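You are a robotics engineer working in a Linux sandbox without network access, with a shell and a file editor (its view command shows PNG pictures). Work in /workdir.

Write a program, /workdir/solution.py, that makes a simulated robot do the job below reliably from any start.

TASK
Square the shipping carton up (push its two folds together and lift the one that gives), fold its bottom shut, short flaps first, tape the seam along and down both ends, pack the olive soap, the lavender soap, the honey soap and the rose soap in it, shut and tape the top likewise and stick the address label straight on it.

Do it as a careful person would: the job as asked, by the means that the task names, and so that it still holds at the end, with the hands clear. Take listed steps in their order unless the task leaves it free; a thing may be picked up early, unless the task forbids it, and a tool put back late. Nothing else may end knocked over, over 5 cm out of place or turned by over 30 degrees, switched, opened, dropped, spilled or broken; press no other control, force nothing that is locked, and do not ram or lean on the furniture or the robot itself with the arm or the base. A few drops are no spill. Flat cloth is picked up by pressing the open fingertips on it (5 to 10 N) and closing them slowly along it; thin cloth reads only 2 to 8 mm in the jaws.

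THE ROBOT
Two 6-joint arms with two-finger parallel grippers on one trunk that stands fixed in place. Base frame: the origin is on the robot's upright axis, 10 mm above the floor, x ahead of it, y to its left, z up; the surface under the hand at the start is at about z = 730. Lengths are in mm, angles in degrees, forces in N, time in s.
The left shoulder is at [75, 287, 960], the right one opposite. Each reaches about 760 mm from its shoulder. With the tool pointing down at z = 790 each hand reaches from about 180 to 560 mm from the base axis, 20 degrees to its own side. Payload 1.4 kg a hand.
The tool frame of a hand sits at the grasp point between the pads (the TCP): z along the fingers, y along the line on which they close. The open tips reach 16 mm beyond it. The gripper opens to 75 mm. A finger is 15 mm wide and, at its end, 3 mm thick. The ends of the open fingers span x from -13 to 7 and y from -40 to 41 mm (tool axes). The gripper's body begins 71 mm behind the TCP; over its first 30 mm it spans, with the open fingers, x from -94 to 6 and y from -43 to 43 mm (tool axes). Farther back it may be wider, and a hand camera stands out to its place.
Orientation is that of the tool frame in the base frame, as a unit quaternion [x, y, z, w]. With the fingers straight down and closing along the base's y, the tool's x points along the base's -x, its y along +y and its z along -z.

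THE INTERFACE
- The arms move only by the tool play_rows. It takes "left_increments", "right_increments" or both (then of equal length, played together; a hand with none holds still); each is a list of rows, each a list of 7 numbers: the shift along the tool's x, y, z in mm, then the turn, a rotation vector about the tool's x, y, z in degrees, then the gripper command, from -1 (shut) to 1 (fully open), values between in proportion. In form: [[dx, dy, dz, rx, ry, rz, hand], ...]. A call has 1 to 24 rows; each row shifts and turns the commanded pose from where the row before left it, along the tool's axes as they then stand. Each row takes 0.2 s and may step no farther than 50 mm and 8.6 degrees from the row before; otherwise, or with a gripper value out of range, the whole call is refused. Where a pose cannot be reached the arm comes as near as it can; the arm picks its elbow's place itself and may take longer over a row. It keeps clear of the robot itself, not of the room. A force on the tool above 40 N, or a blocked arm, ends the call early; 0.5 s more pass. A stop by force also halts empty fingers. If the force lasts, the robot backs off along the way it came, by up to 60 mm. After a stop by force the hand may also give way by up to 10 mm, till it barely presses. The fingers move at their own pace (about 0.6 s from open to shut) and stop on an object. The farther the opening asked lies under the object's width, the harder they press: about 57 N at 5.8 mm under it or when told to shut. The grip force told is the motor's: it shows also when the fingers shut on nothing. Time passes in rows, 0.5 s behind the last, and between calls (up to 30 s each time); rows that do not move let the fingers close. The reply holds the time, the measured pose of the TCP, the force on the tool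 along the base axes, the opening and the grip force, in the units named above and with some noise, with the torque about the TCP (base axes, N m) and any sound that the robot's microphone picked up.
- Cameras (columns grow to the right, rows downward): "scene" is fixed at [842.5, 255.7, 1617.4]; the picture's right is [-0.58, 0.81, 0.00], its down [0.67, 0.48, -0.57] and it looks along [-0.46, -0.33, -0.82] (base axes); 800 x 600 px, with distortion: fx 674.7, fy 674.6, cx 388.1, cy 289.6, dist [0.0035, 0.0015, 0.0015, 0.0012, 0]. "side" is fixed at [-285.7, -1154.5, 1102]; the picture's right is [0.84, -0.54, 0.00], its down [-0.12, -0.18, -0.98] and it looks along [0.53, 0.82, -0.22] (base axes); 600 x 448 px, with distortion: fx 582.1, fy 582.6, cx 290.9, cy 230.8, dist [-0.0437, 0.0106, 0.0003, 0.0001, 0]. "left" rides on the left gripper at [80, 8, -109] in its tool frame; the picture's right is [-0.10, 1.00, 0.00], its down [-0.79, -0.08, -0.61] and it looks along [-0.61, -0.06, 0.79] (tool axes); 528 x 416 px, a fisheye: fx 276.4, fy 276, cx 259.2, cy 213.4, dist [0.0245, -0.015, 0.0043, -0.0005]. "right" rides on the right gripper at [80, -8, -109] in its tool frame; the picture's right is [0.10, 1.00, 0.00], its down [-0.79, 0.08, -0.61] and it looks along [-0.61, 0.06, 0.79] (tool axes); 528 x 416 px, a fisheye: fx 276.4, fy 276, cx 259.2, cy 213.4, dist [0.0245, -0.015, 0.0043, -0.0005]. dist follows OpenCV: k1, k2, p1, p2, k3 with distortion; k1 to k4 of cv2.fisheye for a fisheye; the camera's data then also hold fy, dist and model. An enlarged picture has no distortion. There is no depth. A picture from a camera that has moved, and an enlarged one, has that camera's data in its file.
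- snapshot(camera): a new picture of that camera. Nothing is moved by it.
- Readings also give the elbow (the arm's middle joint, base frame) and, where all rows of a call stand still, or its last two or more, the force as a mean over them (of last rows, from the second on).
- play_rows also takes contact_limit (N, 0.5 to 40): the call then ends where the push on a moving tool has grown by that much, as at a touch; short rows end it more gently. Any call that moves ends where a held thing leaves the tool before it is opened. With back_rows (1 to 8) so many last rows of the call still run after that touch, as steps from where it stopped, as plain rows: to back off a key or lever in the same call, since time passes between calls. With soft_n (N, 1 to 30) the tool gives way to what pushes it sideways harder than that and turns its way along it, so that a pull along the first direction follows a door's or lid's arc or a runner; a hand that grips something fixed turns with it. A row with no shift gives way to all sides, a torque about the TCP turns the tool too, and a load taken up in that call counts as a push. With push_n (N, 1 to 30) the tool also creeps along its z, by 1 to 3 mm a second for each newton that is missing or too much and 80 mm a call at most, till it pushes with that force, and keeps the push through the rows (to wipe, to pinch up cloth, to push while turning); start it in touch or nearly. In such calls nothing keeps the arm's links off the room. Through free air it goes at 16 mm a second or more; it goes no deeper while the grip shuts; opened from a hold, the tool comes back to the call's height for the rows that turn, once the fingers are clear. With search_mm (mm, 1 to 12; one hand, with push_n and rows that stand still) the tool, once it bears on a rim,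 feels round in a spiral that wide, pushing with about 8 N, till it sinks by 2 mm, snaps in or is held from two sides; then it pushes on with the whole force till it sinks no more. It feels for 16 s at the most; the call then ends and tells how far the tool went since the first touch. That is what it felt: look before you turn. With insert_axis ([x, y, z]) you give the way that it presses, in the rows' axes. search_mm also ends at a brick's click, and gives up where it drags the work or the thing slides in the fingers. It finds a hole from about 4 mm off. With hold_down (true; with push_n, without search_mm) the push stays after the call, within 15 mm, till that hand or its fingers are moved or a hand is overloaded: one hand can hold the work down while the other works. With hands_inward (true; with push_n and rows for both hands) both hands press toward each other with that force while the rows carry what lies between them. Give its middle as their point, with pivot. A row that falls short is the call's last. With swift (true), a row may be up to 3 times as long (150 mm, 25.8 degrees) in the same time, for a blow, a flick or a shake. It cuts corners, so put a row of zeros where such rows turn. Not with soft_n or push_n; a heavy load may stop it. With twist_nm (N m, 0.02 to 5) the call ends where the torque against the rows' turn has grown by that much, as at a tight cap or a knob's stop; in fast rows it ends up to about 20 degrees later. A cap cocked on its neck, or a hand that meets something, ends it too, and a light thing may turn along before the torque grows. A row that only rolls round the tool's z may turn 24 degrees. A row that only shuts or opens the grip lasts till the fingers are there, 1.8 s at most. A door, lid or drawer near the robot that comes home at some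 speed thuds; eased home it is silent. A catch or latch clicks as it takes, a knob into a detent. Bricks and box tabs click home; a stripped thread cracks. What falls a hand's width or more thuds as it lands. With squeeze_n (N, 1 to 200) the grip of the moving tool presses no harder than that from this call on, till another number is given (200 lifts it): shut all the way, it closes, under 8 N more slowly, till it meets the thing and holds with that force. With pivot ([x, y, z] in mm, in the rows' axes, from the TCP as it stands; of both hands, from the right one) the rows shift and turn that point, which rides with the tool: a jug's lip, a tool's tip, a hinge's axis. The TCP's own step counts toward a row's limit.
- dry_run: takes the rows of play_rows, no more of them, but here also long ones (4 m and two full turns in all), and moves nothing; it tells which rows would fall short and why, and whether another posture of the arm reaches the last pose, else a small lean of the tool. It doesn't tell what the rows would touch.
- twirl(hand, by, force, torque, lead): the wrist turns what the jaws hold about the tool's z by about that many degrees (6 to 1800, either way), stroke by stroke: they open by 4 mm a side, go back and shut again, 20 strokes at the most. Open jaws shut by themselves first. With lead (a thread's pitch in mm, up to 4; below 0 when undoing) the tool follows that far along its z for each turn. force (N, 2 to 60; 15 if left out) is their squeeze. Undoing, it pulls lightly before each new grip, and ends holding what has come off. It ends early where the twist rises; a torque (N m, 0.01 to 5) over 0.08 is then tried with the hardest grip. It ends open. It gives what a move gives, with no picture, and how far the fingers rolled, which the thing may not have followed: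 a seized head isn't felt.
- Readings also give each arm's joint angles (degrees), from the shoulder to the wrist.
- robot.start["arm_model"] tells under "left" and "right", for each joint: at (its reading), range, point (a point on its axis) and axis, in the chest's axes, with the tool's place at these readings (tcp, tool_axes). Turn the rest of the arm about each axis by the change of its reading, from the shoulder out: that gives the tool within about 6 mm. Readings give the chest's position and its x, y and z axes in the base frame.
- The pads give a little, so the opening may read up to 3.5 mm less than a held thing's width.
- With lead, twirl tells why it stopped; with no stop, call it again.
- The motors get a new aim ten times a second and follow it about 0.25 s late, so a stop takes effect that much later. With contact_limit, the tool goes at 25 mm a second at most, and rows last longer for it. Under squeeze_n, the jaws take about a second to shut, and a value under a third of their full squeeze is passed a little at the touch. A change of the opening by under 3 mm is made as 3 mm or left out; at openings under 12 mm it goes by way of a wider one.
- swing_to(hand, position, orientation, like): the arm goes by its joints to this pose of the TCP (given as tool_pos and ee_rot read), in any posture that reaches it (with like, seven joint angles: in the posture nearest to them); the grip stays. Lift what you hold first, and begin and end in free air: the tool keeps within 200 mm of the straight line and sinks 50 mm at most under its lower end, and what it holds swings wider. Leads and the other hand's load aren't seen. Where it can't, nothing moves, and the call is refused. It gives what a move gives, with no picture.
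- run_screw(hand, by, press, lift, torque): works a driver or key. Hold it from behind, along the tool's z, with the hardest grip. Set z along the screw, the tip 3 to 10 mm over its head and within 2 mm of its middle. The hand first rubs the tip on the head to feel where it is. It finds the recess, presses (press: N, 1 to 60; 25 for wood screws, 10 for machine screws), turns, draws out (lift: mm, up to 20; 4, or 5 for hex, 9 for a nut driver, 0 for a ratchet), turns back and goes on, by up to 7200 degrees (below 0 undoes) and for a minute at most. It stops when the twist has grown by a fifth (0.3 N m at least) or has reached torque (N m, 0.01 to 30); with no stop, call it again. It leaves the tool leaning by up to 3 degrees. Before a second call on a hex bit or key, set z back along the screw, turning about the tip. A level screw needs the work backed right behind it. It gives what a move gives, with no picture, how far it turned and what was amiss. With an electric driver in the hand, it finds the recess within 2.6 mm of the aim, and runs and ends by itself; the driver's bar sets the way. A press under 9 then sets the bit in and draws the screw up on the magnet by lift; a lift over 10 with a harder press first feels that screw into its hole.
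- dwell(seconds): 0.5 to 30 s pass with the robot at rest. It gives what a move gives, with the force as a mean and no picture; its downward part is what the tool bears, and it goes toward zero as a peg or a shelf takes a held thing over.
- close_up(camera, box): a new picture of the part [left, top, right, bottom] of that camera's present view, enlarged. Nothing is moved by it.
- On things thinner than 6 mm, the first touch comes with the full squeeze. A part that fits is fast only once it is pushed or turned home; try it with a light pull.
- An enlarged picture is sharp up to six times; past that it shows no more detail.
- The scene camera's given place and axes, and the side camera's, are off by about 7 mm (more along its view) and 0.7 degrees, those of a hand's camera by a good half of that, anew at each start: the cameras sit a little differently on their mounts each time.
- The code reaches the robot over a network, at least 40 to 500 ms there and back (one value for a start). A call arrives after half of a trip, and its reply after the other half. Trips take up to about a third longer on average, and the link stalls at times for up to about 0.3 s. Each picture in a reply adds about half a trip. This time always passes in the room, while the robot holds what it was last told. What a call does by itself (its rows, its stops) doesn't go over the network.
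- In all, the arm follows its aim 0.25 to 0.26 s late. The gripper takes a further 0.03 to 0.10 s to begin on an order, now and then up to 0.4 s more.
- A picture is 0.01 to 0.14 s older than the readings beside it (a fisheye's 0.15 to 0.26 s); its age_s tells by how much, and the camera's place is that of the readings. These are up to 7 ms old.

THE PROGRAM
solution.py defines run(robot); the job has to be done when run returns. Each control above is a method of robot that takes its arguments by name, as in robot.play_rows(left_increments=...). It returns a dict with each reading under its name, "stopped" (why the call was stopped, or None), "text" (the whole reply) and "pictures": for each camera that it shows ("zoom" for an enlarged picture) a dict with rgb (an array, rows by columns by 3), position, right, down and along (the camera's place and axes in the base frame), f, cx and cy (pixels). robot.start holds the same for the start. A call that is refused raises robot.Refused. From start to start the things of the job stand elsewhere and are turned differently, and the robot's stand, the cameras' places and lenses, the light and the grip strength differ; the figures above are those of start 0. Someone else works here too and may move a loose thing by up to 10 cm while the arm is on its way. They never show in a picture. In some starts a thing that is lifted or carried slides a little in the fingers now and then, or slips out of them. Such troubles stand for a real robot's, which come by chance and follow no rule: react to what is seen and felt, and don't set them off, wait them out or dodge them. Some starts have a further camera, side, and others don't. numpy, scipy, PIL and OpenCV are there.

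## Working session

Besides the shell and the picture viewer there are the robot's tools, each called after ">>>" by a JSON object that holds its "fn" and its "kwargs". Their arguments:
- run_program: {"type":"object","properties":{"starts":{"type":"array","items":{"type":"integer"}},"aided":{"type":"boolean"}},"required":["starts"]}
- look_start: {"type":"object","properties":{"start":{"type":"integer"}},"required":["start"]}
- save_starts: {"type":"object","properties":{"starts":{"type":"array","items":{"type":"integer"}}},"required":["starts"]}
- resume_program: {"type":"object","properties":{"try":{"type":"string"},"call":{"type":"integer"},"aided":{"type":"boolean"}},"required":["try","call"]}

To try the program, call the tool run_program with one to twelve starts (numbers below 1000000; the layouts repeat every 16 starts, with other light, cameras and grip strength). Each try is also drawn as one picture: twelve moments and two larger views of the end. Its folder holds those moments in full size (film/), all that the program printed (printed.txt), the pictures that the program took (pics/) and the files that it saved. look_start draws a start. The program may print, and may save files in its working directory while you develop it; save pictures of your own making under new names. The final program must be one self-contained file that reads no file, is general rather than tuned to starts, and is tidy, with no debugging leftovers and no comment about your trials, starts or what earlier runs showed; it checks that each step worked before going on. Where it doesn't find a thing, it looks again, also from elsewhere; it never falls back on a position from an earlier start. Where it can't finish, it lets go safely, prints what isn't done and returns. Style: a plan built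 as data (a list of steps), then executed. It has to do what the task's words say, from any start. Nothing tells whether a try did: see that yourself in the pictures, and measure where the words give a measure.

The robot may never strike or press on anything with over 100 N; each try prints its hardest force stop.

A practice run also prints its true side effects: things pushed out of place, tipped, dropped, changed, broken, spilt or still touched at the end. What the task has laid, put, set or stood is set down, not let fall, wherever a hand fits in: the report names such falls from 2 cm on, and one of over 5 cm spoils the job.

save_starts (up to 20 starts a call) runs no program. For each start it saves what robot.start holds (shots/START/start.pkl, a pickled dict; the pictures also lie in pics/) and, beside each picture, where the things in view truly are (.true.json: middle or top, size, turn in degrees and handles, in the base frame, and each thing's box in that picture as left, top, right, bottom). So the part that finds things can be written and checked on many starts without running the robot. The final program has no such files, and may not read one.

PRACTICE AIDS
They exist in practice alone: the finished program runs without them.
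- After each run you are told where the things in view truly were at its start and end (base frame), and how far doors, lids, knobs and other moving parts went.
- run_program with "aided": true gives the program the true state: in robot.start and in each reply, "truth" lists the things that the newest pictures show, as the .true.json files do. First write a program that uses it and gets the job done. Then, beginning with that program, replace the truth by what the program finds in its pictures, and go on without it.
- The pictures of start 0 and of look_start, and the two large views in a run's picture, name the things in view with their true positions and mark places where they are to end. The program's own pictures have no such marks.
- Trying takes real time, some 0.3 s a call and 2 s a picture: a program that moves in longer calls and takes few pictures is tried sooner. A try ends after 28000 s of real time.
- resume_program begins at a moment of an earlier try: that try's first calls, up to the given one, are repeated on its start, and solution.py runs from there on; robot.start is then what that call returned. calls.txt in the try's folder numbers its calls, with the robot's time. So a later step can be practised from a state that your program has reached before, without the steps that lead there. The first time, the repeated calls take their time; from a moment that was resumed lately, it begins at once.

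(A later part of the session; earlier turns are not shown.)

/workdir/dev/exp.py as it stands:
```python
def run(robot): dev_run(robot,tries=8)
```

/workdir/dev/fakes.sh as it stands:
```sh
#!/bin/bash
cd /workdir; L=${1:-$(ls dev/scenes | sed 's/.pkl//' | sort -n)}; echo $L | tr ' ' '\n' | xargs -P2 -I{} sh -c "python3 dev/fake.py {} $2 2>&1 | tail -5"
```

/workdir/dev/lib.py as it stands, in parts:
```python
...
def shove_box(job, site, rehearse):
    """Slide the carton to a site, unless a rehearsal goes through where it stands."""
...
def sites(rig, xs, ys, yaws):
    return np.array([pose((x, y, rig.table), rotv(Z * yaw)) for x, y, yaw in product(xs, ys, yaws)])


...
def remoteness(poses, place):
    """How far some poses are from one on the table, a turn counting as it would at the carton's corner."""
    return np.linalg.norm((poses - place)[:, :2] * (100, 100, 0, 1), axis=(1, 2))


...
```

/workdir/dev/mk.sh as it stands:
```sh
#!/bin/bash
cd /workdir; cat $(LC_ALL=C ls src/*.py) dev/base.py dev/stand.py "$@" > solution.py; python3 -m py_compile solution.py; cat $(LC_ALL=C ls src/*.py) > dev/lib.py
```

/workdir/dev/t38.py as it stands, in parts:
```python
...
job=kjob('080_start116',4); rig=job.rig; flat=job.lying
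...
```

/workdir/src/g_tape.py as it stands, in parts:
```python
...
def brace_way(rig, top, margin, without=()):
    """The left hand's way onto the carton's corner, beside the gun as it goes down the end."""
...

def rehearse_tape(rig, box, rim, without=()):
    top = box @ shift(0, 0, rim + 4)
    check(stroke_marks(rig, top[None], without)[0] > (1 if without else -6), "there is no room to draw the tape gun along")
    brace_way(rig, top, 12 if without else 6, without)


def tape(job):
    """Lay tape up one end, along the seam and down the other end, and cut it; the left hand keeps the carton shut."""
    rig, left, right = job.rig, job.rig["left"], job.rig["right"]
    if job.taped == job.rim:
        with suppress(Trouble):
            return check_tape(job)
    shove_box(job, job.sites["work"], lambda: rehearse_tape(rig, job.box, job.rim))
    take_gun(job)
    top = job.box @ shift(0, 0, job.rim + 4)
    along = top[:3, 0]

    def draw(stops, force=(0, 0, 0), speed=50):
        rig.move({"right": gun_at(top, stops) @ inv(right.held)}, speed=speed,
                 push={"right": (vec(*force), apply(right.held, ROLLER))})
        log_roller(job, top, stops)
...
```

```bash
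cd /workdir; python3 - <<'E'
import sys; sys.path.insert(0,'dev'); from ed import *
sub('src/g_tape.py','brace_way(rig, top, 12 if without else 6, without)','brace_way(rig, top, 16 if without else 12, without)')
E
dev/mk.sh dev/exp.py; time SHOW=FAIL,site dev/fakes.sh "128 129 130 131 132 133 134 135 136 137 106 123 124 141 142 111" 2>&1 | cut -c1-260 | tail -120 > /tmp/f.txt; cat /tmp/f.txt | tr -s ' ' | head -120
```

```text
L128 robot 975s cpu 49s shut 430,-200 -52 d 2|turn 425,-190 -86 d 1|pack 395,-120 -138 d 3|square 410,-140 -72 d 11|stand 407,-185 -116 d 3
L129 robot 1009s cpu 56s shut 430,-220 -55 d 8|turn 425,-215 -86 d 1|pack 395,-120 -138 d 5|square 425,-180 -88 d 4|stand 420,-225 -104 d 5
L131 robot 1035s cpu 48s shut 450,-180 -52 d 3|turn 440,-240 -86 d 3|pack 365,-140 -146 d 4|square 395,-200 -72 d 12|stand 426,-269 -60 d 2
L130 robot 997s cpu 71s shut 440,-200 -52 d 12|turn 440,-190 -86 d 1|pack 395,-60 -138 d 9|square 440,-100 -80 d 2|stand 440,-100 -84 d 2
L132 robot 975s cpu 47s shut 430,-200 -52 d 2|turn 425,-190 -86 d 1|pack 425,-100 -138 d 3|square 395,-100 -64 d 13|stand 391,-85 -88 d 2
L133 robot 1171s cpu 68s shut 420,-220 -58 d 12|turn 410,-215 -86 d 1|pack 440,-40 -130 d 5|square 425,-260 -88 d 7|stand 441,-409 -80 d 6|label 380,-380 -90 d 13
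L134 robot 1005s cpu 55s shut 440,-200 -52 d 5|turn 440,-190 -86 d 1|pack 425,-100 -138 d 4|square 425,-140 -88 d 0|stand 423,-185 -96 d 1
L135 robot 1001s cpu 62s shut 430,-200 -52 d 5|turn 425,-190 -86 d 1|pack 425,-100 -138 d 3|square 410,-80 -72 d 8|stand 409,-65 -100 d 2
L136 robot 1008s cpu 55s shut 420,-220 -58 d 7|turn 410,-215 -86 d 1|pack 380,-120 -146 d 6|square 410,-160 -72 d 10|stand 469,-281 -56 d 4
L106 robot 965s cpu 41s shut 440,-180 -52 d 2|turn 425,-190 -78 d 1|pack 365,-80 -146 d 3|square 410,-160 -72 d 5|stand 463,-268 -56 d 3
L137 robot 973s cpu 59s shut 480,-60 -46 d 21 2|turn 485,-65 -86 d 1|pack 470,0 -122 d 3|square 440,20 -88 d 2|stand 440,20 -84 d 0
L123 robot 943s cpu 44s shut 430,-180 -52 d 5|turn 425,-190 -86 d 1|pack 410,-80 -138 d 4|square 410,-140 -88 d 2|stand 410,-170 -92 d 1
L124 robot 1010s cpu 53s shut 510,-160 -52 d 19 1|turn 470,-215 -78 d 5|pack 470,0 -122 d 6|square 485,-80 -88 d 999|stand 485,-80 -88 d 4
L141 robot 1022s cpu 57s shut 430,-200 -52 d 2|turn 395,-215 -78 d 2|pack 350,-140 -146 d 5|square 395,-140 -72 d 16|stand 451,-279 -64 d 24 4|label 420,-280 -70 d 10
L142 robot 1027s cpu 52s shut 490,-140 -52 d 21 3|turn 485,-140 -78 d 1|pack 470,80 -114 d 6|square 500,-60 -88 d 13|stand 500,-60 -76 d 1
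L111 robot 1023s cpu 83s shut 430,-200 -52 d 2|turn 410,-190 -78 d 1|pack 365,-100 -146 d 4|square 410,-100 -80 d 14|stand 410,-250 -100 d 20 3|label 380,-355 -80 d 6
real	8m26.845s
user	15m19.589s
sys	0m7.561s
```

```bash
cd /workdir; python3 - <<'E'
import sys; sys.path.insert(0,'dev'); from ed import *
sub('src/g_tape.py','''def rehearse_tape(rig, box, rim, without=()):''','''def rehearse_tape(rig, box, rim, without=(), margin=12):''')
sub('src/g_tape.py','brace_way(rig, top, 16 if without else 12, without)','brace_way(rig, top, margin, without)')
sub('src/g_tape.py','''    rig, left, right = job.rig, job.rig["left"], job.rig["right"]
    if job.taped''','''    rig, left, right, site = job.rig, job.rig["left"], job.rig["right"], job.sites["work"]
    if job.taped''')
sub('src/g_tape.py','''shove_box(job, job.sites["work"], lambda: rehearse_tape(rig, job.box, job.rim))''',
 '''shove_box(job, site, lambda: rehearse_tape(rig, job.box, job.rim, (), 12 if remoteness([job.box], site)[0] > 14 else 6))''')
E
dev/mk.sh dev/exp.py; time SHOW=FAIL,site dev/fakes.sh "137 124 142 133" 12 2>&1 | cut -c1-260 | tr -s ' '; cat src/z_plan.py
```

```text
L124 robot 392s cpu 47s shut 480,-140 -55 d 19 3|turn 485,-140 -86 d 1|pack 470,0 -122 d 5|square 485,-80 -88 d 999|stand 485,-80 -88 d 4
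L137 robot 382s cpu 51s shut 490,-120 -52 d 21 3|turn 485,-90 -86 d 2|pack 440,20 -122 d 4|square 440,20 -88 d 2|stand 440,20 -84 d 0
L142 robot 446s cpu 47s shut 490,-140 -52 d 21 4|turn 485,-140 -78 d 1|pack 470,80 -114 d 6|square 500,-60 -88 d 13|stand 500,-60 -76 d 1
L133 robot 495s cpu 47s shut 420,-220 -58 d 12|turn 410,-215 -86 d 1|pack 440,-40 -130 d 5|square 425,-260 -88 d 7|stand 441,-409 -80 d 6


# ---------------------------------------------------------------- the plan

def shutting(end):
    return [(f"fold the first short {end} flap", fold_short, 0), (f"fold the second short {end} flap", fold_short, 2),
            (f"fold the long {end} flaps", fold_long), (f"tape the {end}", tape), ("lay the tape gun aside", secure_gun)]


PLAN = [
    ("find the things", look_round),
    ("choose where to work", choose_sites),
    ("move the soaps out of the way", make_room),
    ("look at the flat carton", Job.see_carton),
    ("slide the flat carton within reach", drag_flat),
    ("square the carton up", square_up),
    ("stand the carton bottom up", stand_up),
    ("bring the carton before the hands", tow_box, "work"),
    *shutting("bottom"),
    ("roll the carton onto its side", roll_box),
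    ("stand the carton on its bottom", right_box),
    ("bring the carton near the soaps", tow_box, "pack"),
    *[(f"pack soap {count} of 4", pack, count) for count in (1, 2, 3, 4)],
    ("bring the carton back before the hands", tow_box, "work"),
    *shutting("top"),
    ("stick the label on", stick_label),
    ("smooth the label down", smooth_label),
    ("put the tape gun back", return_gun),
]
TRIES = 8


def withdraw(job, side):
    """Stop pressing or pinching, and draw a hand back from whatever it is near."""
    rig, hand = job.rig, job.rig[side]
    if hand.holds in ("gun", *SOAPS) and hand.width < 15:
        lost = hand.pose @ hand.held
        job.scene.note(hand.holds, pose((*lost[:2, 3], rig.table), rotv(Z * heading(lost[:3, 0]))))
        job.gun_amiss |= hand.holds == "gun"
        hand.release()
    rig.ease_off(side)
    if not hand.holds and hand.opening < hand.width - 1:
        rig.grip({side: min(hand.width + 25, 75)})
    if Room(rig.table, rig.solids()).clearance(side, inverse(side, hand.pose)[0], hand.width, hand.load) < 20:
        rig.move({side: [shift(0, 0, up) @ hand.goal @ shift(0, 0, -30) for up in (10, 70)]}, speed=60)


def put_down(job, side):
    if job.rig[side].holds == "gun":
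        put_gun_down(job)
    elif job.rig[side].holds in SOAPS:
        put_soap_back(job, side)


def let_go(job):
    """Leave everything standing by itself, with both hands up and away."""
    sides = sorted(SIDES, key=lambda side: bool(job.rig[side].holds))
    for do, side in [(withdraw, side) for side in sides] + [(do, side) for side in sides for do in (put_down, Job.free)]:
        with suppress(Trouble, job.rig.robot.Refused):
            do(job, side)


def carry_out(job, what, do, *arguments):
    """Try a step until it has worked, looking afresh after each mishap; tells whether it has."""
    for job.attempt in range(TRIES):
        try:
            if job.attempt and job.lying is not None:
                job.see_carton(worked=[0, 1, 2, 3] * (job.rim != RIM_SIDE))
            do(job, *arguments)
            return True
        except Exception as mishap:
            print(f"Could not {what}: {mishap}")
            DEV_MISHAP(job, mishap)
            let_go(job)
    return False


def run(robot):
    job = Job(robot)
    for k, planned in enumerate(PLAN):
        if not carry_out(job, *planned):
            print("Not done:", "; ".join(what for what, *_ in PLAN[k:]))
            return
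    let_go(job)
    print("The carton is packed, taped and labelled.")
real	1m42.142s
user	3m16.341s
sys	0m1.648s
```

>>> {"fn": "run_program", "kwargs": {"starts": [203,205,206,207,208,210,211,213,215,216,217,220], "aided": true}}

```text
start 203: the program ran to its end; ended at 1216 s after 681 calls; force stops 0; side effects: none; picture: runs/105_start203/film.png
truly, at the start (base frame, mm): shipping carton middle [442.0, -265.0, 749.0], turned -53.0 degrees; olive soap middle [426.0, -40.0, 763.0], turned 149.0 degrees; shipping carton inside top [411.0, -289.0, 825.0], turned -53.0 degrees; lavender soap middle [389.0, 200.0, 763.0], turned -176.0 degrees; honey soap middle [569.0, 176.0, 763.0], turned 146.0 degrees; rose soap middle [340.0, 56.0, 763.0], turned -107.0 degrees; address label middle [612.0, 9.0, 822.0], turned -130.0 degrees; shipping carton left bottom flap middle [357.0, -285.0, 755.0], turned to 0.0 degrees (shut 90.0, open 0.0); shipping carton left wall middle [421.0, -237.0, 755.0], turned to 2.0 degrees (shut 90.0, open 0.0); shipping carton front bottom flap middle [375.0, -315.0, 749.0], turned to 0.0 degrees (shut 90.0, open 0.0); shipping carton left top flap middle [485.0, -189.0, 755.0], turned to 0.0 degrees (shut 90.0, open 0.0); shipping carton front top flap middle [509.0, -214.0, 749.0], turned to 0.0 degrees (shut 90.0, open 0.0); shipping carton back bottom flap middle [466.0, -435.0, 758.0], turned to 0.0 degrees (shut 90.0, open 0.0); shipping carton back wall middle [533.0, -384.0, 758.0], turned to 178.0 degrees (shut 90.0, open 0.0); shipping carton back top flap middle [600.0, -334.0, 758.0], turned to 0.0 degrees (shut 90.0, open 0.0); shipping carton right bottom flap middle [490.0, -461.0, 751.0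], turned to -0.0 degrees (shut 90.0, open 0.0)
truly, at the end (base frame, mm): shipping carton middle [456.0, -200.0, 794.0], turned -60.0 degrees; olive soap middle [433.0, -277.0, 771.0], turned -58.0 degrees; shipping carton inside top [389.0, -238.0, 755.0], turned -60.0 degrees; lavender soap middle [377.0, -180.0, 771.0], turned 120.0 degrees; honey soap middle [427.0, -279.0, 804.0], turned 123.0 degrees; rose soap middle [374.0, -187.0, 804.0], turned 117.0 degrees; address label middle [343.0, -237.0, 842.0], turned -151.0 degrees; shipping carton back top flap middle [359.0, -263.0, 840.0], turned to 90.2 degrees (shut 90.0, open 0.0); shipping carton right top flap middle [426.0, -305.0, 836.0], turned to 89.9 degrees (shut 90.0, open 0.0); shipping carton back wall middle [326.0, -282.0, 794.0], turned to 92.6 degrees (shut 90.0, open 0.0); shipping carton left top flap middle [356.0, -176.0, 836.0], turned to 89.9 degrees (shut 90.0, open 0.0); shipping carton front top flap middle [423.0, -219.0, 840.0], turned to 90.2 degrees (shut 90.0, open 0.0); shipping carton right wall middle [447.0, -338.0, 794.0], turned to 87.4 degrees (shut 90.0, open 0.0); shipping carton left wall middle [335.0, -144.0, 794.0], turned to 87.4 degrees (shut 90.0, open 0.0); shipping carton back bottom flap middle [359.0, -263.0, 749.0], turned to 90.0 degrees (shut 90.0, open 0.0); shipping carton right bottom flap middle [426.0, -305.0, 752.0], turned to 89.7 degrees (shut 90.0, open 0.0)
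truly, parts that move: shipping carton left bottom flap turns from 90 (shut) to 0 (open) degrees: 0 at the start, 0 to 114.7 on the way, 89.7 at the end; shipping carton left wall turns from 90 (shut) to 0 (open) degrees: 2 at the start, 2 to 134.8 on the way, 87.4 at the end; shipping carton front bottom flap turns from 90 (shut) to 0 (open) degrees: 0 at the start, -1.8 to 90.3 on the way, 90 at the end; shipping carton left top flap turns from 90 (shut) to 0 (open) degrees: 0 at the start, 0 to 101 on the way, 89.9 at the end; shipping carton front top flap turns from 90 (shut) to 0 (open) degrees: 0 at the start, -1.5 to 90.3 on the way, 90.2 at the end; shipping carton back bottom flap turns from 90 (shut) to 0 (open) degrees: 0 at the start, -5.7 to 90.3 on the way, 90 at the end; shipping carton back wall turns from 90 (shut) to 0 (open) degrees: 178 at the start, 45.2 to 178 on the way, 92.6 at the end; shipping carton back top flap turns from 90 (shut) to 0 (open) degrees: 0 at the start, -2 to 90.3 on the way, 90.2 at the end

start 205: the program ran to its end; ended at 1335 s after 749 calls; force stops 0; side effects: none; picture: runs/105_start205/film.png
truly, at the start (base frame, mm): shipping carton middle [392.0, -241.0, 737.0], turned -9.0 degrees; olive soap middle [334.0, -3.0, 752.0], turned -22.0 degrees; shipping carton inside top [386.0, -280.0, 814.0], turned -9.0 degrees; lavender soap middle [289.0, 152.0, 752.0], turned -20.0 degrees; honey soap middle [448.0, -3.0, 752.0], turned -97.0 degrees; rose soap middle [529.0, 157.0, 752.0], turned 97.0 degrees; address label middle [555.0, -39.0, 810.0], turned -71.0 degrees; shipping carton left top flap middle [370.0, -157.0, 744.0], turned to 0.0 degrees (shut 90.0, open 0.0); shipping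 carton left wall middle [358.0, -236.0, 744.0], turned to 2.0 degrees (shut 90.0, open 0.0); shipping carton front top flap middle [406.0, -159.0, 737.0], turned to 0.0 degrees (shut 90.0, open 0.0); shipping carton left bottom flap middle [345.0, -315.0, 744.0], turned to 0.0 degrees (shut 90.0, open 0.0); shipping carton front bottom flap middle [379.0, -324.0, 737.0], turned to 0.0 degrees (shut 90.0, open 0.0); shipping carton back top flap middle [554.0, -182.0, 746.0], turned to 0.0 degrees (shut 90.0, open 0.0); shipping carton back wall middle [540.0, -265.0, 746.0], turned to 178.0 degrees (shut 90.0, open 0.0); shipping carton back bottom flap middle [527.0, -348.0, 746.0], turned to 0.0 degrees (shut 90.0, open 0.0); shipping carton right top flap middle [588.0, -192.0, 740.0], turned to -0.0 degrees (shut 90.0, open 0.0)
truly, at the end (base frame, mm): shipping carton middle [457.0, -268.0, 783.0], turned -71.0 degrees; olive soap middle [418.0, -342.0, 759.0], turned 109.0 degrees; shipping carton inside top [385.0, -293.0, 743.0], turned -71.0 degrees; lavender soap middle [387.0, -241.0, 759.0], turned -70.0 degrees; honey soap middle [418.0, -343.0, 792.0], turned -73.0 degrees; rose soap middle [376.0, -247.0, 792.0], turned -68.0 degrees; address label middle [335.0, -286.0, 830.0], turned -161.0 degrees; shipping carton back top flap middle [350.0, -312.0, 828.0], turned to 90.2 degrees (shut 90.0, open 0.0); shipping carton left top flap middle [363.0, -226.0, 825.0], turned to 89.9 degrees (shut 90.0, open 0.0); shipping carton front top flap middle [421.0, -280.0, 828.0], turned to 90.2 degrees (shut 90.0, open 0.0); shipping carton right top flap middle [409.0, -366.0, 825.0], turned to 89.9 degrees (shut 90.0, open 0.0); shipping carton back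 wall middle [314.0, -325.0, 783.0], turned to 92.6 degrees (shut 90.0, open 0.0); shipping carton left wall middle [348.0, -191.0, 783.0], turned to 87.4 degrees (shut 90.0, open 0.0); shipping carton right wall middle [423.0, -402.0, 783.0], turned to 87.4 degrees (shut 90.0, open 0.0); shipping carton back bottom flap middle [350.0, -312.0, 737.0], turned to 90.0 degrees (shut 90.0, open 0.0); shipping carton left bottom flap middle [363.0, -226.0, 741.0], turned to 89.7 degrees (shut 90.0, open 0.0)
truly, parts that move: shipping carton left top flap turns from 90 (shut) to 0 (open) degrees: 0 at the start, -0.1 to 101.1 on the way, 89.9 at the end; shipping carton left wall turns from 90 (shut) to 0 (open) degrees: 2 at the start, 2 to 135 on the way, 87.4 at the end; shipping carton front top flap turns from 90 (shut) to 0 (open) degrees: 0 at the start, -1.6 to 90.3 on the way, 90.2 at the end; shipping carton left bottom flap turns from 90 (shut) to 0 (open) degrees: 0 at the start, 0 to 116.2 on the way, 89.7 at the end; shipping carton front bottom flap turns from 90 (shut) to 0 (open) degrees: 0 at the start, -1.8 to 90.3 on the way, 90 at the end; shipping carton back top flap turns from 90 (shut) to 0 (open) degrees: 0 at the start, -2 to 90.3 on the way, 90.2 at the end; shipping carton back wall turns from 90 (shut) to 0 (open) degrees: 178 at the start, 45 to 178 on the way, 92.6 at the end; shipping carton back bottom flap turns from 90 (shut) to 0 (open) degrees: 0 at the start, -7.2 to 90.3 on the way, 90 at the end

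start 206: the program ran to its end; ended at 1248 s after 754 calls; force stops 0; side effects: none; picture: runs/105_start206/film.png
truly, at the start (base frame, mm): shipping carton middle [264.0, -144.0, 751.0], turned -117.0 degrees; olive soap middle [309.0, 34.0, 766.0], turned 154.0 degrees; shipping carton inside top [229.0, -126.0, 828.0], turned -117.0 degrees; lavender soap middle [445.0, 166.0, 766.0], turned -27.0 degrees; honey soap middle [448.0, -31.0, 766.0], turned -17.0 degrees; rose soap middle [511.0, 50.0, 766.0], turned -135.0 degrees; address label middle [611.0, 55.0, 825.0], turned -122.0 degrees; shipping carton left top flap middle [351.0, -150.0, 758.0], turned to 0.0 degrees (shut 90.0, open 0.0); shipping carton front top flap middle [339.0, -183.0, 751.0], turned to 0.0 degrees (shut 90.0, open 0.0); shipping carton left wall middle [280.0, -113.0, 758.0], turned to 2.0 degrees (shut 90.0, open 0.0); shipping carton back top flap middle [270.0, -316.0, 761.0], turned to 0.0 degrees (shut 90.0, open 0.0); shipping carton back wall middle [196.0, -278.0, 761.0], turned to 178.0 degrees (shut 90.0, open 0.0); shipping carton right top flap middle [251.0, -346.0, 754.0], turned to -0.0 degrees (shut 90.0, open 0.0); shipping carton left bottom flap middle [209.0, -77.0, 758.0], turned to 0.0 degrees (shut 90.0, open 0.0); shipping carton front bottom flap middle [190.0, -106.0, 751.0], turned to 0.0 degrees (shut 90.0, open 0.0); shipping carton back bottom flap middle [121.0, -240.0, 761.0], turned to 0.0 degrees (shut 90.0, open 0.0)
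truly, at the end (base frame, mm): shipping carton middle [464.0, -119.0, 797.0], turned -53.0 degrees; olive soap middle [442.0, -204.0, 773.0], turned 125.0 degrees; honey soap middle [447.0, -204.0, 806.0], turned -52.0 degrees; rose soap middle [377.0, -122.0, 806.0], turned -52.0 degrees; address label middle [419.0, -123.0, 845.0], turned -144.0 degrees; shipping carton back top flap middle [374.0, -191.0, 843.0], turned to 90.2 degrees (shut 90.0, open 0.0); shipping carton back wall middle [343.0, -214.0, 797.0], turned to 91.9 degrees (shut 90.0, open 0.0); shipping carton right top flap middle [446.0, -226.0, 839.0], turned to 89.9 degrees (shut 90.0, open 0.0); shipping carton left top flap middle [360.0, -107.0, 839.0], turned to 89.9 degrees (shut 90.0, open 0.0); shipping carton front top flap middle [433.0, -142.0, 843.0], turned to 90.2 degrees (shut 90.0, open 0.0); shipping carton right wall middle [470.0, -256.0, 797.0], turned to 88.1 degrees (shut 90.0, open 0.0); shipping carton back bottom flap middle [374.0, -191.0, 751.0], turned to 90.0 degrees (shut 90.0, open 0.0); shipping carton left wall middle [337.0, -77.0, 797.0], turned to 88.1 degrees (shut 90.0, open 0.0); red tape gun middle [251.0, -520.0, 779.0], turned -21.0 degrees; shipping carton left bottom flap middle [360.0, -107.0, 755.0], turned to 89.7 degrees (shut 90.0, open 0.0); shipping carton front bottom flap middle [433.0, -142.0, 751.0], turned to 90.0 degrees (shut 90.0, open 0.0)
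truly, parts that move: shipping carton left top flap turns from 90 (shut) to 0 (open) degrees: 0 at the start, 0 to 101 on the way, 89.9 at the end; shipping carton front top flap turns from 90 (shut) to 0 (open) degrees: 0 at the start, -1.9 to 90.3 on the way, 90.2 at the end; shipping carton left wall turns from 90 (shut) to 0 (open) degrees: 2 at the start, 2 to 135 on the way, 88.1 at the end; shipping carton back top flap turns from 90 (shut) to 0 (open) degrees: 0 at the start, -2 to 90.3 on the way, 90.2 at the end; shipping carton back wall turns from 90 (shut) to 0 (open) degrees: 178 at the start, 45 to 178 on the way, 91.9 at the end; shipping carton right top flap turns from 90 (shut) to 0 (open) degrees: -0 at the start, -0.1 to 100.9 on the way, 89.9 at the end; shipping carton left bottom flap turns from 90 (shut) to 0 (open) degrees: 0 at the start, 0 to 123.6 on the way, 89.7 at the end; shipping carton front bottom flap turns from 90 (shut) to 0 (open) degrees: 0 at the start, -1.8 to 90.3 on the way, 90 at the end
Could not pack soap 3 of 4: stopped in row 3 (left hand): the held thing left the tool; the commanded pose is now the measured one

start 207: the program ran to its end; ended at 1629 s after 807 calls; force stops 0; side effects: none; picture: runs/105_start207/film.png
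truly, at the start (base frame, mm): shipping carton middle [371.0, -282.0, 732.0], turned -12.0 degrees; olive soap middle [279.0, -11.0, 747.0], turned -34.0 degrees; shipping carton inside top [363.0, -321.0, 809.0], turned -12.0 degrees; lavender soap middle [301.0, 153.0, 747.0], turned 93.0 degrees; honey soap middle [473.0, -40.0, 747.0], turned -30.0 degrees; rose soap middle [486.0, 67.0, 747.0], turned -26.0 degrees; address label middle [592.0, -61.0, 805.0], turned -75.0 degrees; shipping carton left top flap middle [354.0, -197.0, 739.0], turned to 0.0 degrees (shut 90.0, open 0.0); shipping carton left wall middle [337.0, -275.0, 739.0], turned to 2.0 degrees (shut 90.0, open 0.0); shipping carton front top flap middle [389.0, -200.0, 732.0], turned to 0.0 degrees (shut 90.0, open 0.0); shipping carton left bottom flap middle [320.0, -353.0, 739.0], turned to 0.0 degrees (shut 90.0, open 0.0); shipping carton front bottom flap middle [354.0, -364.0, 732.0], turned to 0.0 degrees (shut 90.0, open 0.0); shipping carton back top flap middle [535.0, -231.0, 741.0], turned to 0.0 degrees (shut 90.0, open 0.0); shipping carton back wall middle [518.0, -313.0, 741.0], turned to 178.0 degrees (shut 90.0, open 0.0); shipping carton back bottom flap middle [501.0, -395.0, 741.0], turned to 0.0 degrees (shut 90.0, open 0.0); shipping carton right bottom flap middle [536.0, -399.0, 735.0], turned to -0.0 degrees (shut 90.0, open 0.0)
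truly, at the end (base frame, mm): shipping carton middle [420.0, -389.0, 778.0], turned -104.0 degrees; olive soap middle [342.0, -432.0, 754.0], turned 76.0 degrees; shipping carton inside top [345.0, -370.0, 738.0], turned -104.0 degrees; lavender soap middle [371.0, -325.0, 754.0], turned -102.0 degrees; honey soap middle [350.0, -434.0, 787.0], turned 79.0 degrees; rose soap middle [372.0, -324.0, 787.0], turned 79.0 degrees; address label middle [372.0, -404.0, 825.0], turned -13.0 degrees; shipping carton back top flap middle [306.0, -367.0, 823.0], turned to 90.2 degrees (shut 90.0, open 0.0); shipping carton left top flap middle [364.0, -302.0, 820.0], turned to 89.9 degrees (shut 90.0, open 0.0); shipping carton front top flap middle [383.0, -379.0, 823.0], turned to 90.2 degrees (shut 90.0, open 0.0); shipping carton right top flap middle [325.0, -444.0, 820.0], turned to 89.9 degrees (shut 90.0, open 0.0); shipping carton back wall middle [269.0, -358.0, 778.0], turned to 92.6 degrees (shut 90.0, open 0.0); shipping carton left wall middle [371.0, -265.0, 778.0], turned to 87.4 degrees (shut 90.0, open 0.0); shipping carton left bottom flap middle [364.0, -302.0, 736.0], turned to 89.7 degrees (shut 90.0, open 0.0); shipping carton back bottom flap middle [306.0, -367.0, 732.0], turned to 90.0 degrees (shut 90.0, open 0.0); shipping carton right wall middle [317.0, -482.0, 778.0], turned to 87.4 degrees (shut 90.0, open 0.0)
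truly, parts that move: shipping carton left top flap turns from 90 (shut) to 0 (open) degrees: 0 at the start, 0 to 101 on the way, 89.9 at the end; shipping carton left wall turns from 90 (shut) to 0 (open) degrees: 2 at the start, 2 to 135 on the way, 87.4 at the end; shipping carton front top flap turns from 90 (shut) to 0 (open) degrees: 0 at the start, -1.8 to 90.3 on the way, 90.2 at the end; shipping carton left bottom flap turns from 90 (shut) to 0 (open) degrees: 0 at the start, 0 to 121.7 on the way, 89.7 at the end; shipping carton front bottom flap turns from 90 (shut) to 0 (open) degrees: 0 at the start, -1.8 to 90.3 on the way, 90 at the end; shipping carton back top flap turns from 90 (shut) to 0 (open) degrees: 0 at the start, -2 to 90.3 on the way, 90.2 at the end; shipping carton back wall turns from 90 (shut) to 0 (open) degrees: 178 at the start, 45 to 178 on the way, 92.6 at the end; shipping carton back bottom flap turns from 90 (shut) to 0 (open) degrees: 0 at the start, -6.7 to 90.3 on the way, 90 at the end
Could not tape the bottom: stopped in row 6 (right hand): the held thing left the tool; the commanded pose is now the measured one
Could not pack soap 2 of 4: stopped in row 3 (left hand): the held thing left the tool; the commanded pose is now the measured one
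Could not tape the top: stopped in row 6 (right hand): the held thing left the tool; the commanded pose is now the measured one

start 208: the program ran to its end; ended at 1240 s after 682 calls; force stops 0; side effects: none; picture: runs/105_start208/film.png
truly, at the start (base frame, mm): shipping carton middle [339.0, -184.0, 746.0], turned -44.0 degrees; olive soap middle [295.0, 46.0, 761.0], turned -157.0 degrees; shipping carton inside top [312.0, -213.0, 823.0], turned -44.0 degrees; lavender soap middle [471.0, 208.0, 761.0], turned -164.0 degrees; honey soap middle [444.0, 40.0, 761.0], turned -55.0 degrees; rose soap middle [320.0, 248.0, 761.0], turned 90.0 degrees; address label middle [560.0, 27.0, 819.0], turned -119.0 degrees; shipping carton left wall middle [314.0, -160.0, 752.0], turned to 2.0 degrees (shut 90.0, open 0.0); shipping carton left top flap middle [369.0, -102.0, 752.0], turned to 0.0 degrees (shut 90.0, open 0.0); shipping carton front top flap middle [397.0, -124.0, 746.0], turned to 0.0 degrees (shut 90.0, open 0.0); shipping carton left bottom flap middle [258.0, -217.0, 752.0], turned to 0.0 degrees (shut 90.0, open 0.0); shipping carton front bottom flap middle [281.0, -245.0, 746.0], turned to 0.0 degrees (shut 90.0, open 0.0); shipping carton back wall middle [447.0, -288.0, 755.0], turned to 178.0 degrees (shut 90.0, open 0.0); shipping carton back top flap middle [505.0, -228.0, 755.0], turned to 0.0 degrees (shut 90.0, open 0.0); shipping carton back bottom flap middle [389.0, -349.0, 755.0], turned to 0.0 degrees (shut 90.0, open 0.0); shipping carton right wall middle [472.0, -313.0, 748.0], turned to 2.0 degrees (shut 90.0, open 0.0)
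truly, at the end (base frame, mm): shipping carton middle [487.0, -157.0, 791.0], turned -54.0 degrees; olive soap middle [471.0, -240.0, 768.0], turned -54.0 degrees; shipping carton inside top [424.0, -202.0, 752.0], turned -54.0 degrees; lavender soap middle [405.0, -154.0, 768.0], turned -51.0 degrees; honey soap middle [468.0, -239.0, 801.0], turned -55.0 degrees; rose soap middle [412.0, -152.0, 801.0], turned -56.0 degrees; address label middle [380.0, -204.0, 839.0], turned -144.0 degrees; shipping carton back top flap middle [397.0, -230.0, 837.0], turned to 90.2 degrees (shut 90.0, open 0.0); shipping carton back wall middle [366.0, -252.0, 792.0], turned to 92.6 degrees (shut 90.0, open 0.0); shipping carton right top flap middle [468.0, -265.0, 833.0], turned to 89.9 degrees (shut 90.0, open 0.0); shipping carton left top flap middle [384.0, -144.0, 833.0], turned to 89.9 degrees (shut 90.0, open 0.0); shipping carton front top flap middle [456.0, -179.0, 837.0], turned to 90.2 degrees (shut 90.0, open 0.0); shipping carton right wall middle [491.0, -295.0, 791.0], turned to 87.4 degrees (shut 90.0, open 0.0); shipping carton left wall middle [361.0, -114.0, 791.0], turned to 87.4 degrees (shut 90.0, open 0.0); shipping carton back bottom flap middle [397.0, -230.0, 746.0], turned to 90.0 degrees (shut 90.0, open 0.0); shipping carton right bottom flap middle [468.0, -265.0, 750.0], turned to 89.7 degrees (shut 90.0, open 0.0)
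truly, parts that move: shipping carton left wall turns from 90 (shut) to 0 (open) degrees: 2 at the start, 2 to 133.4 on the way, 87.4 at the end; shipping carton left top flap turns from 90 (shut) to 0 (open) degrees: 0 at the start, 0 to 101 on the way, 89.9 at the end; shipping carton front top flap turns from 90 (shut) to 0 (open) degrees: 0 at the start, -1.6 to 90.3 on the way, 90.2 at the end; shipping carton left bottom flap turns from 90 (shut) to 0 (open) degrees: 0 at the start, 0 to 115.8 on the way, 89.7 at the end; shipping carton front bottom flap turns from 90 (shut) to 0 (open) degrees: 0 at the start, -1.9 to 90.3 on the way, 90 at the end; shipping carton back wall turns from 90 (shut) to 0 (open) degrees: 178 at the start, 46.6 to 178 on the way, 92.6 at the end; shipping carton back top flap turns from 90 (shut) to 0 (open) degrees: 0 at the start, -2 to 90.3 on the way, 90.2 at the end; shipping carton back bottom flap turns from 90 (shut) to 0 (open) degrees: 0 at the start, -4.5 to 90.3 on the way, 90 at the end
Could not pack soap 4 of 4: stopped in row 3 (left hand): the held thing left the tool; the commanded pose is now the measured one

start 210: the program ran to its end; ended at 1198 s after 680 calls; force stops 0; side effects: none; picture: runs/105_start210/film.png
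truly, at the start (base frame, mm): shipping carton middle [495.0, -113.0, 739.0], turned -82.0 degrees; olive soap middle [378.0, 62.0, 754.0], turned 11.0 degrees; shipping carton inside top [456.0, -119.0, 816.0], turned -82.0 degrees; lavender soap middle [336.0, 229.0, 754.0], turned -124.0 degrees; honey soap middle [502.0, 80.0, 754.0], turned 4.0 degrees; rose soap middle [489.0, 169.0, 754.0], turned 10.0 degrees; address label middle [604.0, 130.0, 812.0], turned -82.0 degrees; shipping carton left bottom flap middle [411.0, -90.0, 746.0], turned to 0.0 degrees (shut 90.0, open 0.0); shipping carton front bottom flap middle [412.0, -125.0, 739.0], turned to 0.0 degrees (shut 90.0, open 0.0); shipping carton left wall middle [490.0, -78.0, 746.0], turned to 2.0 degrees (shut 90.0, open 0.0); shipping carton back bottom flap middle [434.0, -274.0, 748.0], turned to 0.0 degrees (shut 90.0, open 0.0); shipping carton left top flap middle [569.0, -67.0, 746.0], turned to 0.0 degrees (shut 90.0, open 0.0); shipping carton right bottom flap middle [443.0, -308.0, 742.0], turned to -0.0 degrees (shut 90.0, open 0.0); shipping carton back wall middle [517.0, -261.0, 748.0], turned to 178.0 degrees (shut 90.0, open 0.0); shipping carton front top flap middle [578.0, -101.0, 739.0], turned to 0.0 degrees (shut 90.0, open 0.0); label feeder middle [641.0, 136.0, 775.0], turned -82.0 degrees
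truly, at the end (base frame, mm): shipping carton middle [538.0, -103.0, 785.0], turned -50.0 degrees; olive soap middle [528.0, -186.0, 761.0], turned 132.0 degrees; shipping carton inside top [479.0, -152.0, 745.0], turned -50.0 degrees; lavender soap middle [455.0, -112.0, 761.0], turned -48.0 degrees; honey soap middle [522.0, -197.0, 794.0], turned 132.0 degrees; rose soap middle [452.0, -111.0, 794.0], turned 132.0 degrees; address label middle [433.0, -158.0, 832.0], turned -140.0 degrees; shipping carton back top flap middle [453.0, -182.0, 830.0], turned to 90.2 degrees (shut 90.0, open 0.0); shipping carton back wall middle [424.0, -206.0, 785.0], turned to 92.6 degrees (shut 90.0, open 0.0); shipping carton left top flap middle [435.0, -97.0, 827.0], turned to 89.9 degrees (shut 90.0, open 0.0); shipping carton right top flap middle [527.0, -212.0, 827.0], turned to 89.9 degrees (shut 90.0, open 0.0); shipping carton front top flap middle [508.0, -127.0, 830.0], turned to 90.2 degrees (shut 90.0, open 0.0); shipping carton back bottom flap middle [453.0, -182.0, 739.0], turned to 90.0 degrees (shut 90.0, open 0.0); shipping carton left wall middle [409.0, -69.0, 785.0], turned to 87.4 degrees (shut 90.0, open 0.0); shipping carton right wall middle [552.0, -240.0, 785.0], turned to 87.4 degrees (shut 90.0, open 0.0); shipping carton left bottom flap middle [435.0, -97.0, 743.0], turned to 89.7 degrees (shut 90.0, open 0.0)
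truly, parts that move: shipping carton left bottom flap turns from 90 (shut) to 0 (open) degrees: 0 at the start, 0 to 123.3 on the way, 89.7 at the end; shipping carton front bottom flap turns from 90 (shut) to 0 (open) degrees: 0 at the start, -1.8 to 90.3 on the way, 90 at the end; shipping carton left wall turns from 90 (shut) to 0 (open) degrees: 2 at the start, 2 to 135 on the way, 87.4 at the end; shipping carton back bottom flap turns from 90 (shut) to 0 (open) degrees: 0 at the start, -3.5 to 90.3 on the way, 90 at the end; shipping carton left top flap turns from 90 (shut) to 0 (open) degrees: 0 at the start, 0 to 101 on the way, 89.9 at the end; shipping carton right bottom flap turns from 90 (shut) to 0 (open) degrees: -0 at the start, -0 to 128.4 on the way, 89.7 at the end; shipping carton back wall turns from 90 (shut) to 0 (open) degrees: 178 at the start, 45 to 178 on the way, 92.6 at the end; shipping carton front top flap turns from 90 (shut) to 0 (open) degrees: 0 at the start, -1.4 to 90.3 on the way, 90.2 at the end

start 211: the program ran to its end; ended at 1336 s after 716 calls; force stops 0; side effects: none; picture: runs/105_start211/film.png
truly, at the start (base frame, mm): olive soap middle [543.0, 121.0, 762.0], turned 179.0 degrees; shipping carton inside top [476.0, -257.0, 824.0], turned -105.0 degrees; lavender soap middle [307.0, -134.0, 762.0], turned -113.0 degrees; honey soap middle [420.0, -49.0, 762.0], turned 175.0 degrees; rose soap middle [399.0, 103.0, 762.0], turned 24.0 degrees; address label middle [560.0, -14.0, 820.0], turned -110.0 degrees; shipping carton front bottom flap middle [434.0, -245.0, 747.0], turned to 0.0 degrees (shut 90.0, open 0.0); shipping carton left bottom flap middle [446.0, -213.0, 753.0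], turned to 0.0 degrees (shut 90.0, open 0.0); shipping carton back bottom flap middle [395.0, -390.0, 756.0], turned to 0.0 degrees (shut 90.0, open 0.0); shipping carton left wall middle [524.0, -233.0, 753.0], turned to 2.0 degrees (shut 90.0, open 0.0); shipping carton right bottom flap middle [389.0, -425.0, 749.0], turned to -0.0 degrees (shut 90.0, open 0.0); shipping carton back wall middle [476.0, -412.0, 756.0], turned to 178.0 degrees (shut 90.0, open 0.0); shipping carton right wall middle [466.0, -446.0, 749.0], turned to 2.0 degrees (shut 90.0, open 0.0); shipping carton left top flap middle [601.0, -254.0, 753.0], turned to 0.0 degrees (shut 90.0, open 0.0); shipping carton front top flap middle [595.0, -289.0, 747.0], turned to 0.0 degrees (shut 90.0, open 0.0); shipping carton back top flap middle [557.0, -434.0, 756.0], turned to 0.0 degrees (shut 90.0, open 0.0)
truly, at the end (base frame, mm): shipping carton middle [487.0, -192.0, 792.0], turned -61.0 degrees; olive soap middle [457.0, -267.0, 769.0], turned 120.0 degrees; shipping carton inside top [420.0, -229.0, 753.0], turned -61.0 degrees; lavender soap middle [405.0, -177.0, 769.0], turned 119.0 degrees; honey soap middle [460.0, -269.0, 802.0], turned 118.0 degrees; rose soap middle [406.0, -177.0, 802.0], turned -58.0 degrees; address label middle [373.0, -223.0, 840.0], turned -152.0 degrees; shipping carton back top flap middle [387.0, -249.0, 838.0], turned to 90.2 degrees (shut 90.0, open 0.0); shipping carton back wall middle [353.0, -268.0, 792.0], turned to 90.8 degrees (shut 90.0, open 0.0); shipping carton right top flap middle [456.0, -294.0, 834.0], turned to 89.9 degrees (shut 90.0, open 0.0); shipping carton left top flap middle [385.0, -165.0, 834.0], turned to 89.9 degrees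 (shut 90.0, open 0.0); shipping carton front top flap middle [454.0, -210.0, 838.0], turned to 90.2 degrees (shut 90.0, open 0.0); shipping carton right wall middle [474.0, -328.0, 792.0], turned to 89.2 degrees (shut 90.0, open 0.0); shipping carton left wall middle [366.0, -132.0, 792.0], turned to 89.2 degrees (shut 90.0, open 0.0); shipping carton back bottom flap middle [387.0, -249.0, 747.0], turned to 90.0 degrees (shut 90.0, open 0.0); shipping carton right bottom flap middle [456.0, -294.0, 751.0], turned to 89.7 degrees (shut 90.0, open 0.0)
truly, parts that move: shipping carton front bottom flap turns from 90 (shut) to 0 (open) degrees: 0 at the start, -2 to 90.3 on the way, 90 at the end; shipping carton left bottom flap turns from 90 (shut) to 0 (open) degrees: 0 at the start, 0 to 117.5 on the way, 89.7 at the end; shipping carton back bottom flap turns from 90 (shut) to 0 (open) degrees: 0 at the start, -6.5 to 90.3 on the way, 90 at the end; shipping carton left wall turns from 90 (shut) to 0 (open) degrees: 2 at the start, 2 to 134.7 on the way, 89.2 at the end; shipping carton right bottom flap turns from 90 (shut) to 0 (open) degrees: -0 at the start, -0 to 131.2 on the way, 89.7 at the end; shipping carton back wall turns from 90 (shut) to 0 (open) degrees: 178 at the start, 45.3 to 178 on the way, 90.8 at the end; shipping carton right wall turns from 90 (shut) to 0 (open) degrees: 2 at the start, 2 to 134.7 on the way, 89.2 at the end; shipping carton left top flap turns from 90 (shut) to 0 (open) degrees: 0 at the start, 0 to 101 on the way, 89.9 at the end

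start 213: the program ran to its end; ended at 1384 s after 777 calls; force stops 0; side effects: none; picture: runs/105_start213/film.png
truly, at the start (base frame, mm): shipping carton middle [401.0, -272.0, 734.0], turned -91.0 degrees; olive soap middle [611.0, -16.0, 748.0], turned 19.0 degrees; shipping carton inside top [361.0, -271.0, 810.0], turned -91.0 degrees; lavender soap middle [478.0, 59.0, 748.0], turned -28.0 degrees; honey soap middle [386.0, 126.0, 748.0], turned -104.0 degrees; rose soap middle [430.0, -64.0, 748.0], turned -99.0 degrees; address label middle [609.0, -186.0, 807.0], turned -88.0 degrees; shipping carton left bottom flap middle [322.0, -235.0, 740.0], turned to 0.0 degrees (shut 90.0, open 0.0); shipping carton front bottom flap middle [317.0, -270.0, 734.0], turned to 0.0 degrees (shut 90.0, open 0.0); shipping carton left wall middle [402.0, -237.0, 740.0], turned to 2.0 degrees (shut 90.0, open 0.0); shipping carton left top flap middle [482.0, -239.0, 740.0], turned to 0.0 degrees (shut 90.0, open 0.0); shipping carton front top flap middle [485.0, -274.0, 734.0], turned to 0.0 degrees (shut 90.0, open 0.0); shipping carton back bottom flap middle [314.0, -420.0, 743.0], turned to 0.0 degrees (shut 90.0, open 0.0); shipping carton back wall middle [397.0, -422.0, 743.0], turned to 178.0 degrees (shut 90.0, open 0.0); shipping carton right bottom flap middle [317.0, -455.0, 736.0], turned to -0.0 degrees (shut 90.0, open 0.0); shipping carton right wall middle [397.0, -457.0, 736.0], turned to 2.0 degrees (shut 90.0, open 0.0)
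truly, at the end (base frame, mm): shipping carton middle [461.0, -372.0, 779.0], turned -93.0 degrees; olive soap middle [400.0, -425.0, 755.0], turned 89.0 degrees; shipping carton inside top [384.0, -368.0, 740.0], turned -93.0 degrees; lavender soap middle [395.0, -318.0, 755.0], turned 89.0 degrees; honey soap middle [398.0, -436.0, 789.0], turned -91.0 degrees; rose soap middle [395.0, -319.0, 788.0], turned 91.0 degrees; address label middle [352.0, -348.0, 827.0], turned 177.0 degrees; shipping carton back top flap middle [345.0, -373.0, 825.0], turned to 90.2 degrees (shut 90.0, open 0.0); shipping carton left top flap middle [389.0, -298.0, 821.0], turned to 89.9 degrees (shut 90.0, open 0.0); shipping carton front top flap middle [423.0, -370.0, 825.0], turned to 90.2 degrees (shut 90.0, open 0.0); shipping carton back wall middle [307.0, -371.0, 779.0], turned to 92.6 degrees (shut 90.0, open 0.0); shipping carton right top flap middle [379.0, -445.0, 821.0], turned to 89.9 degrees (shut 90.0, open 0.0); shipping carton left wall middle [389.0, -260.0, 779.0], turned to 87.4 degrees (shut 90.0, open 0.0); shipping carton left bottom flap middle [389.0, -298.0, 737.0], turned to 89.7 degrees (shut 90.0, open 0.0); shipping carton back bottom flap middle [345.0, -373.0, 734.0], turned to 90.0 degrees (shut 90.0, open 0.0); shipping carton right wall middle [379.0, -483.0, 779.0], turned to 87.4 degrees (shut 90.0, open 0.0)
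truly, parts that move: shipping carton left bottom flap turns from 90 (shut) to 0 (open) degrees: 0 at the start, 0 to 116.9 on the way, 89.7 at the end; shipping carton front bottom flap turns from 90 (shut) to 0 (open) degrees: 0 at the start, -1.8 to 90.3 on the way, 90 at the end; shipping carton left wall turns from 90 (shut) to 0 (open) degrees: 2 at the start, 2 to 134.3 on the way, 87.4 at the end; shipping carton left top flap turns from 90 (shut) to 0 (open) degrees: 0 at the start, 0 to 101.1 on the way, 89.9 at the end; shipping carton front top flap turns from 90 (shut) to 0 (open) degrees: 0 at the start, -1.6 to 90.3 on the way, 90.2 at the end; shipping carton back bottom flap turns from 90 (shut) to 0 (open) degrees: 0 at the start, -6.9 to 90.3 on the way, 90 at the end; shipping carton back wall turns from 90 (shut) to 0 (open) degrees: 178 at the start, 45.7 to 178 on the way, 92.6 at the end; shipping carton right bottom flap turns from 90 (shut) to 0 (open) degrees: -0 at the start, -0 to 132.4 on the way, 89.7 at the end

start 215: the program ran to its end; ended at 1258 s after 687 calls; force stops 0; side effects: none; picture: runs/105_start215/film.png
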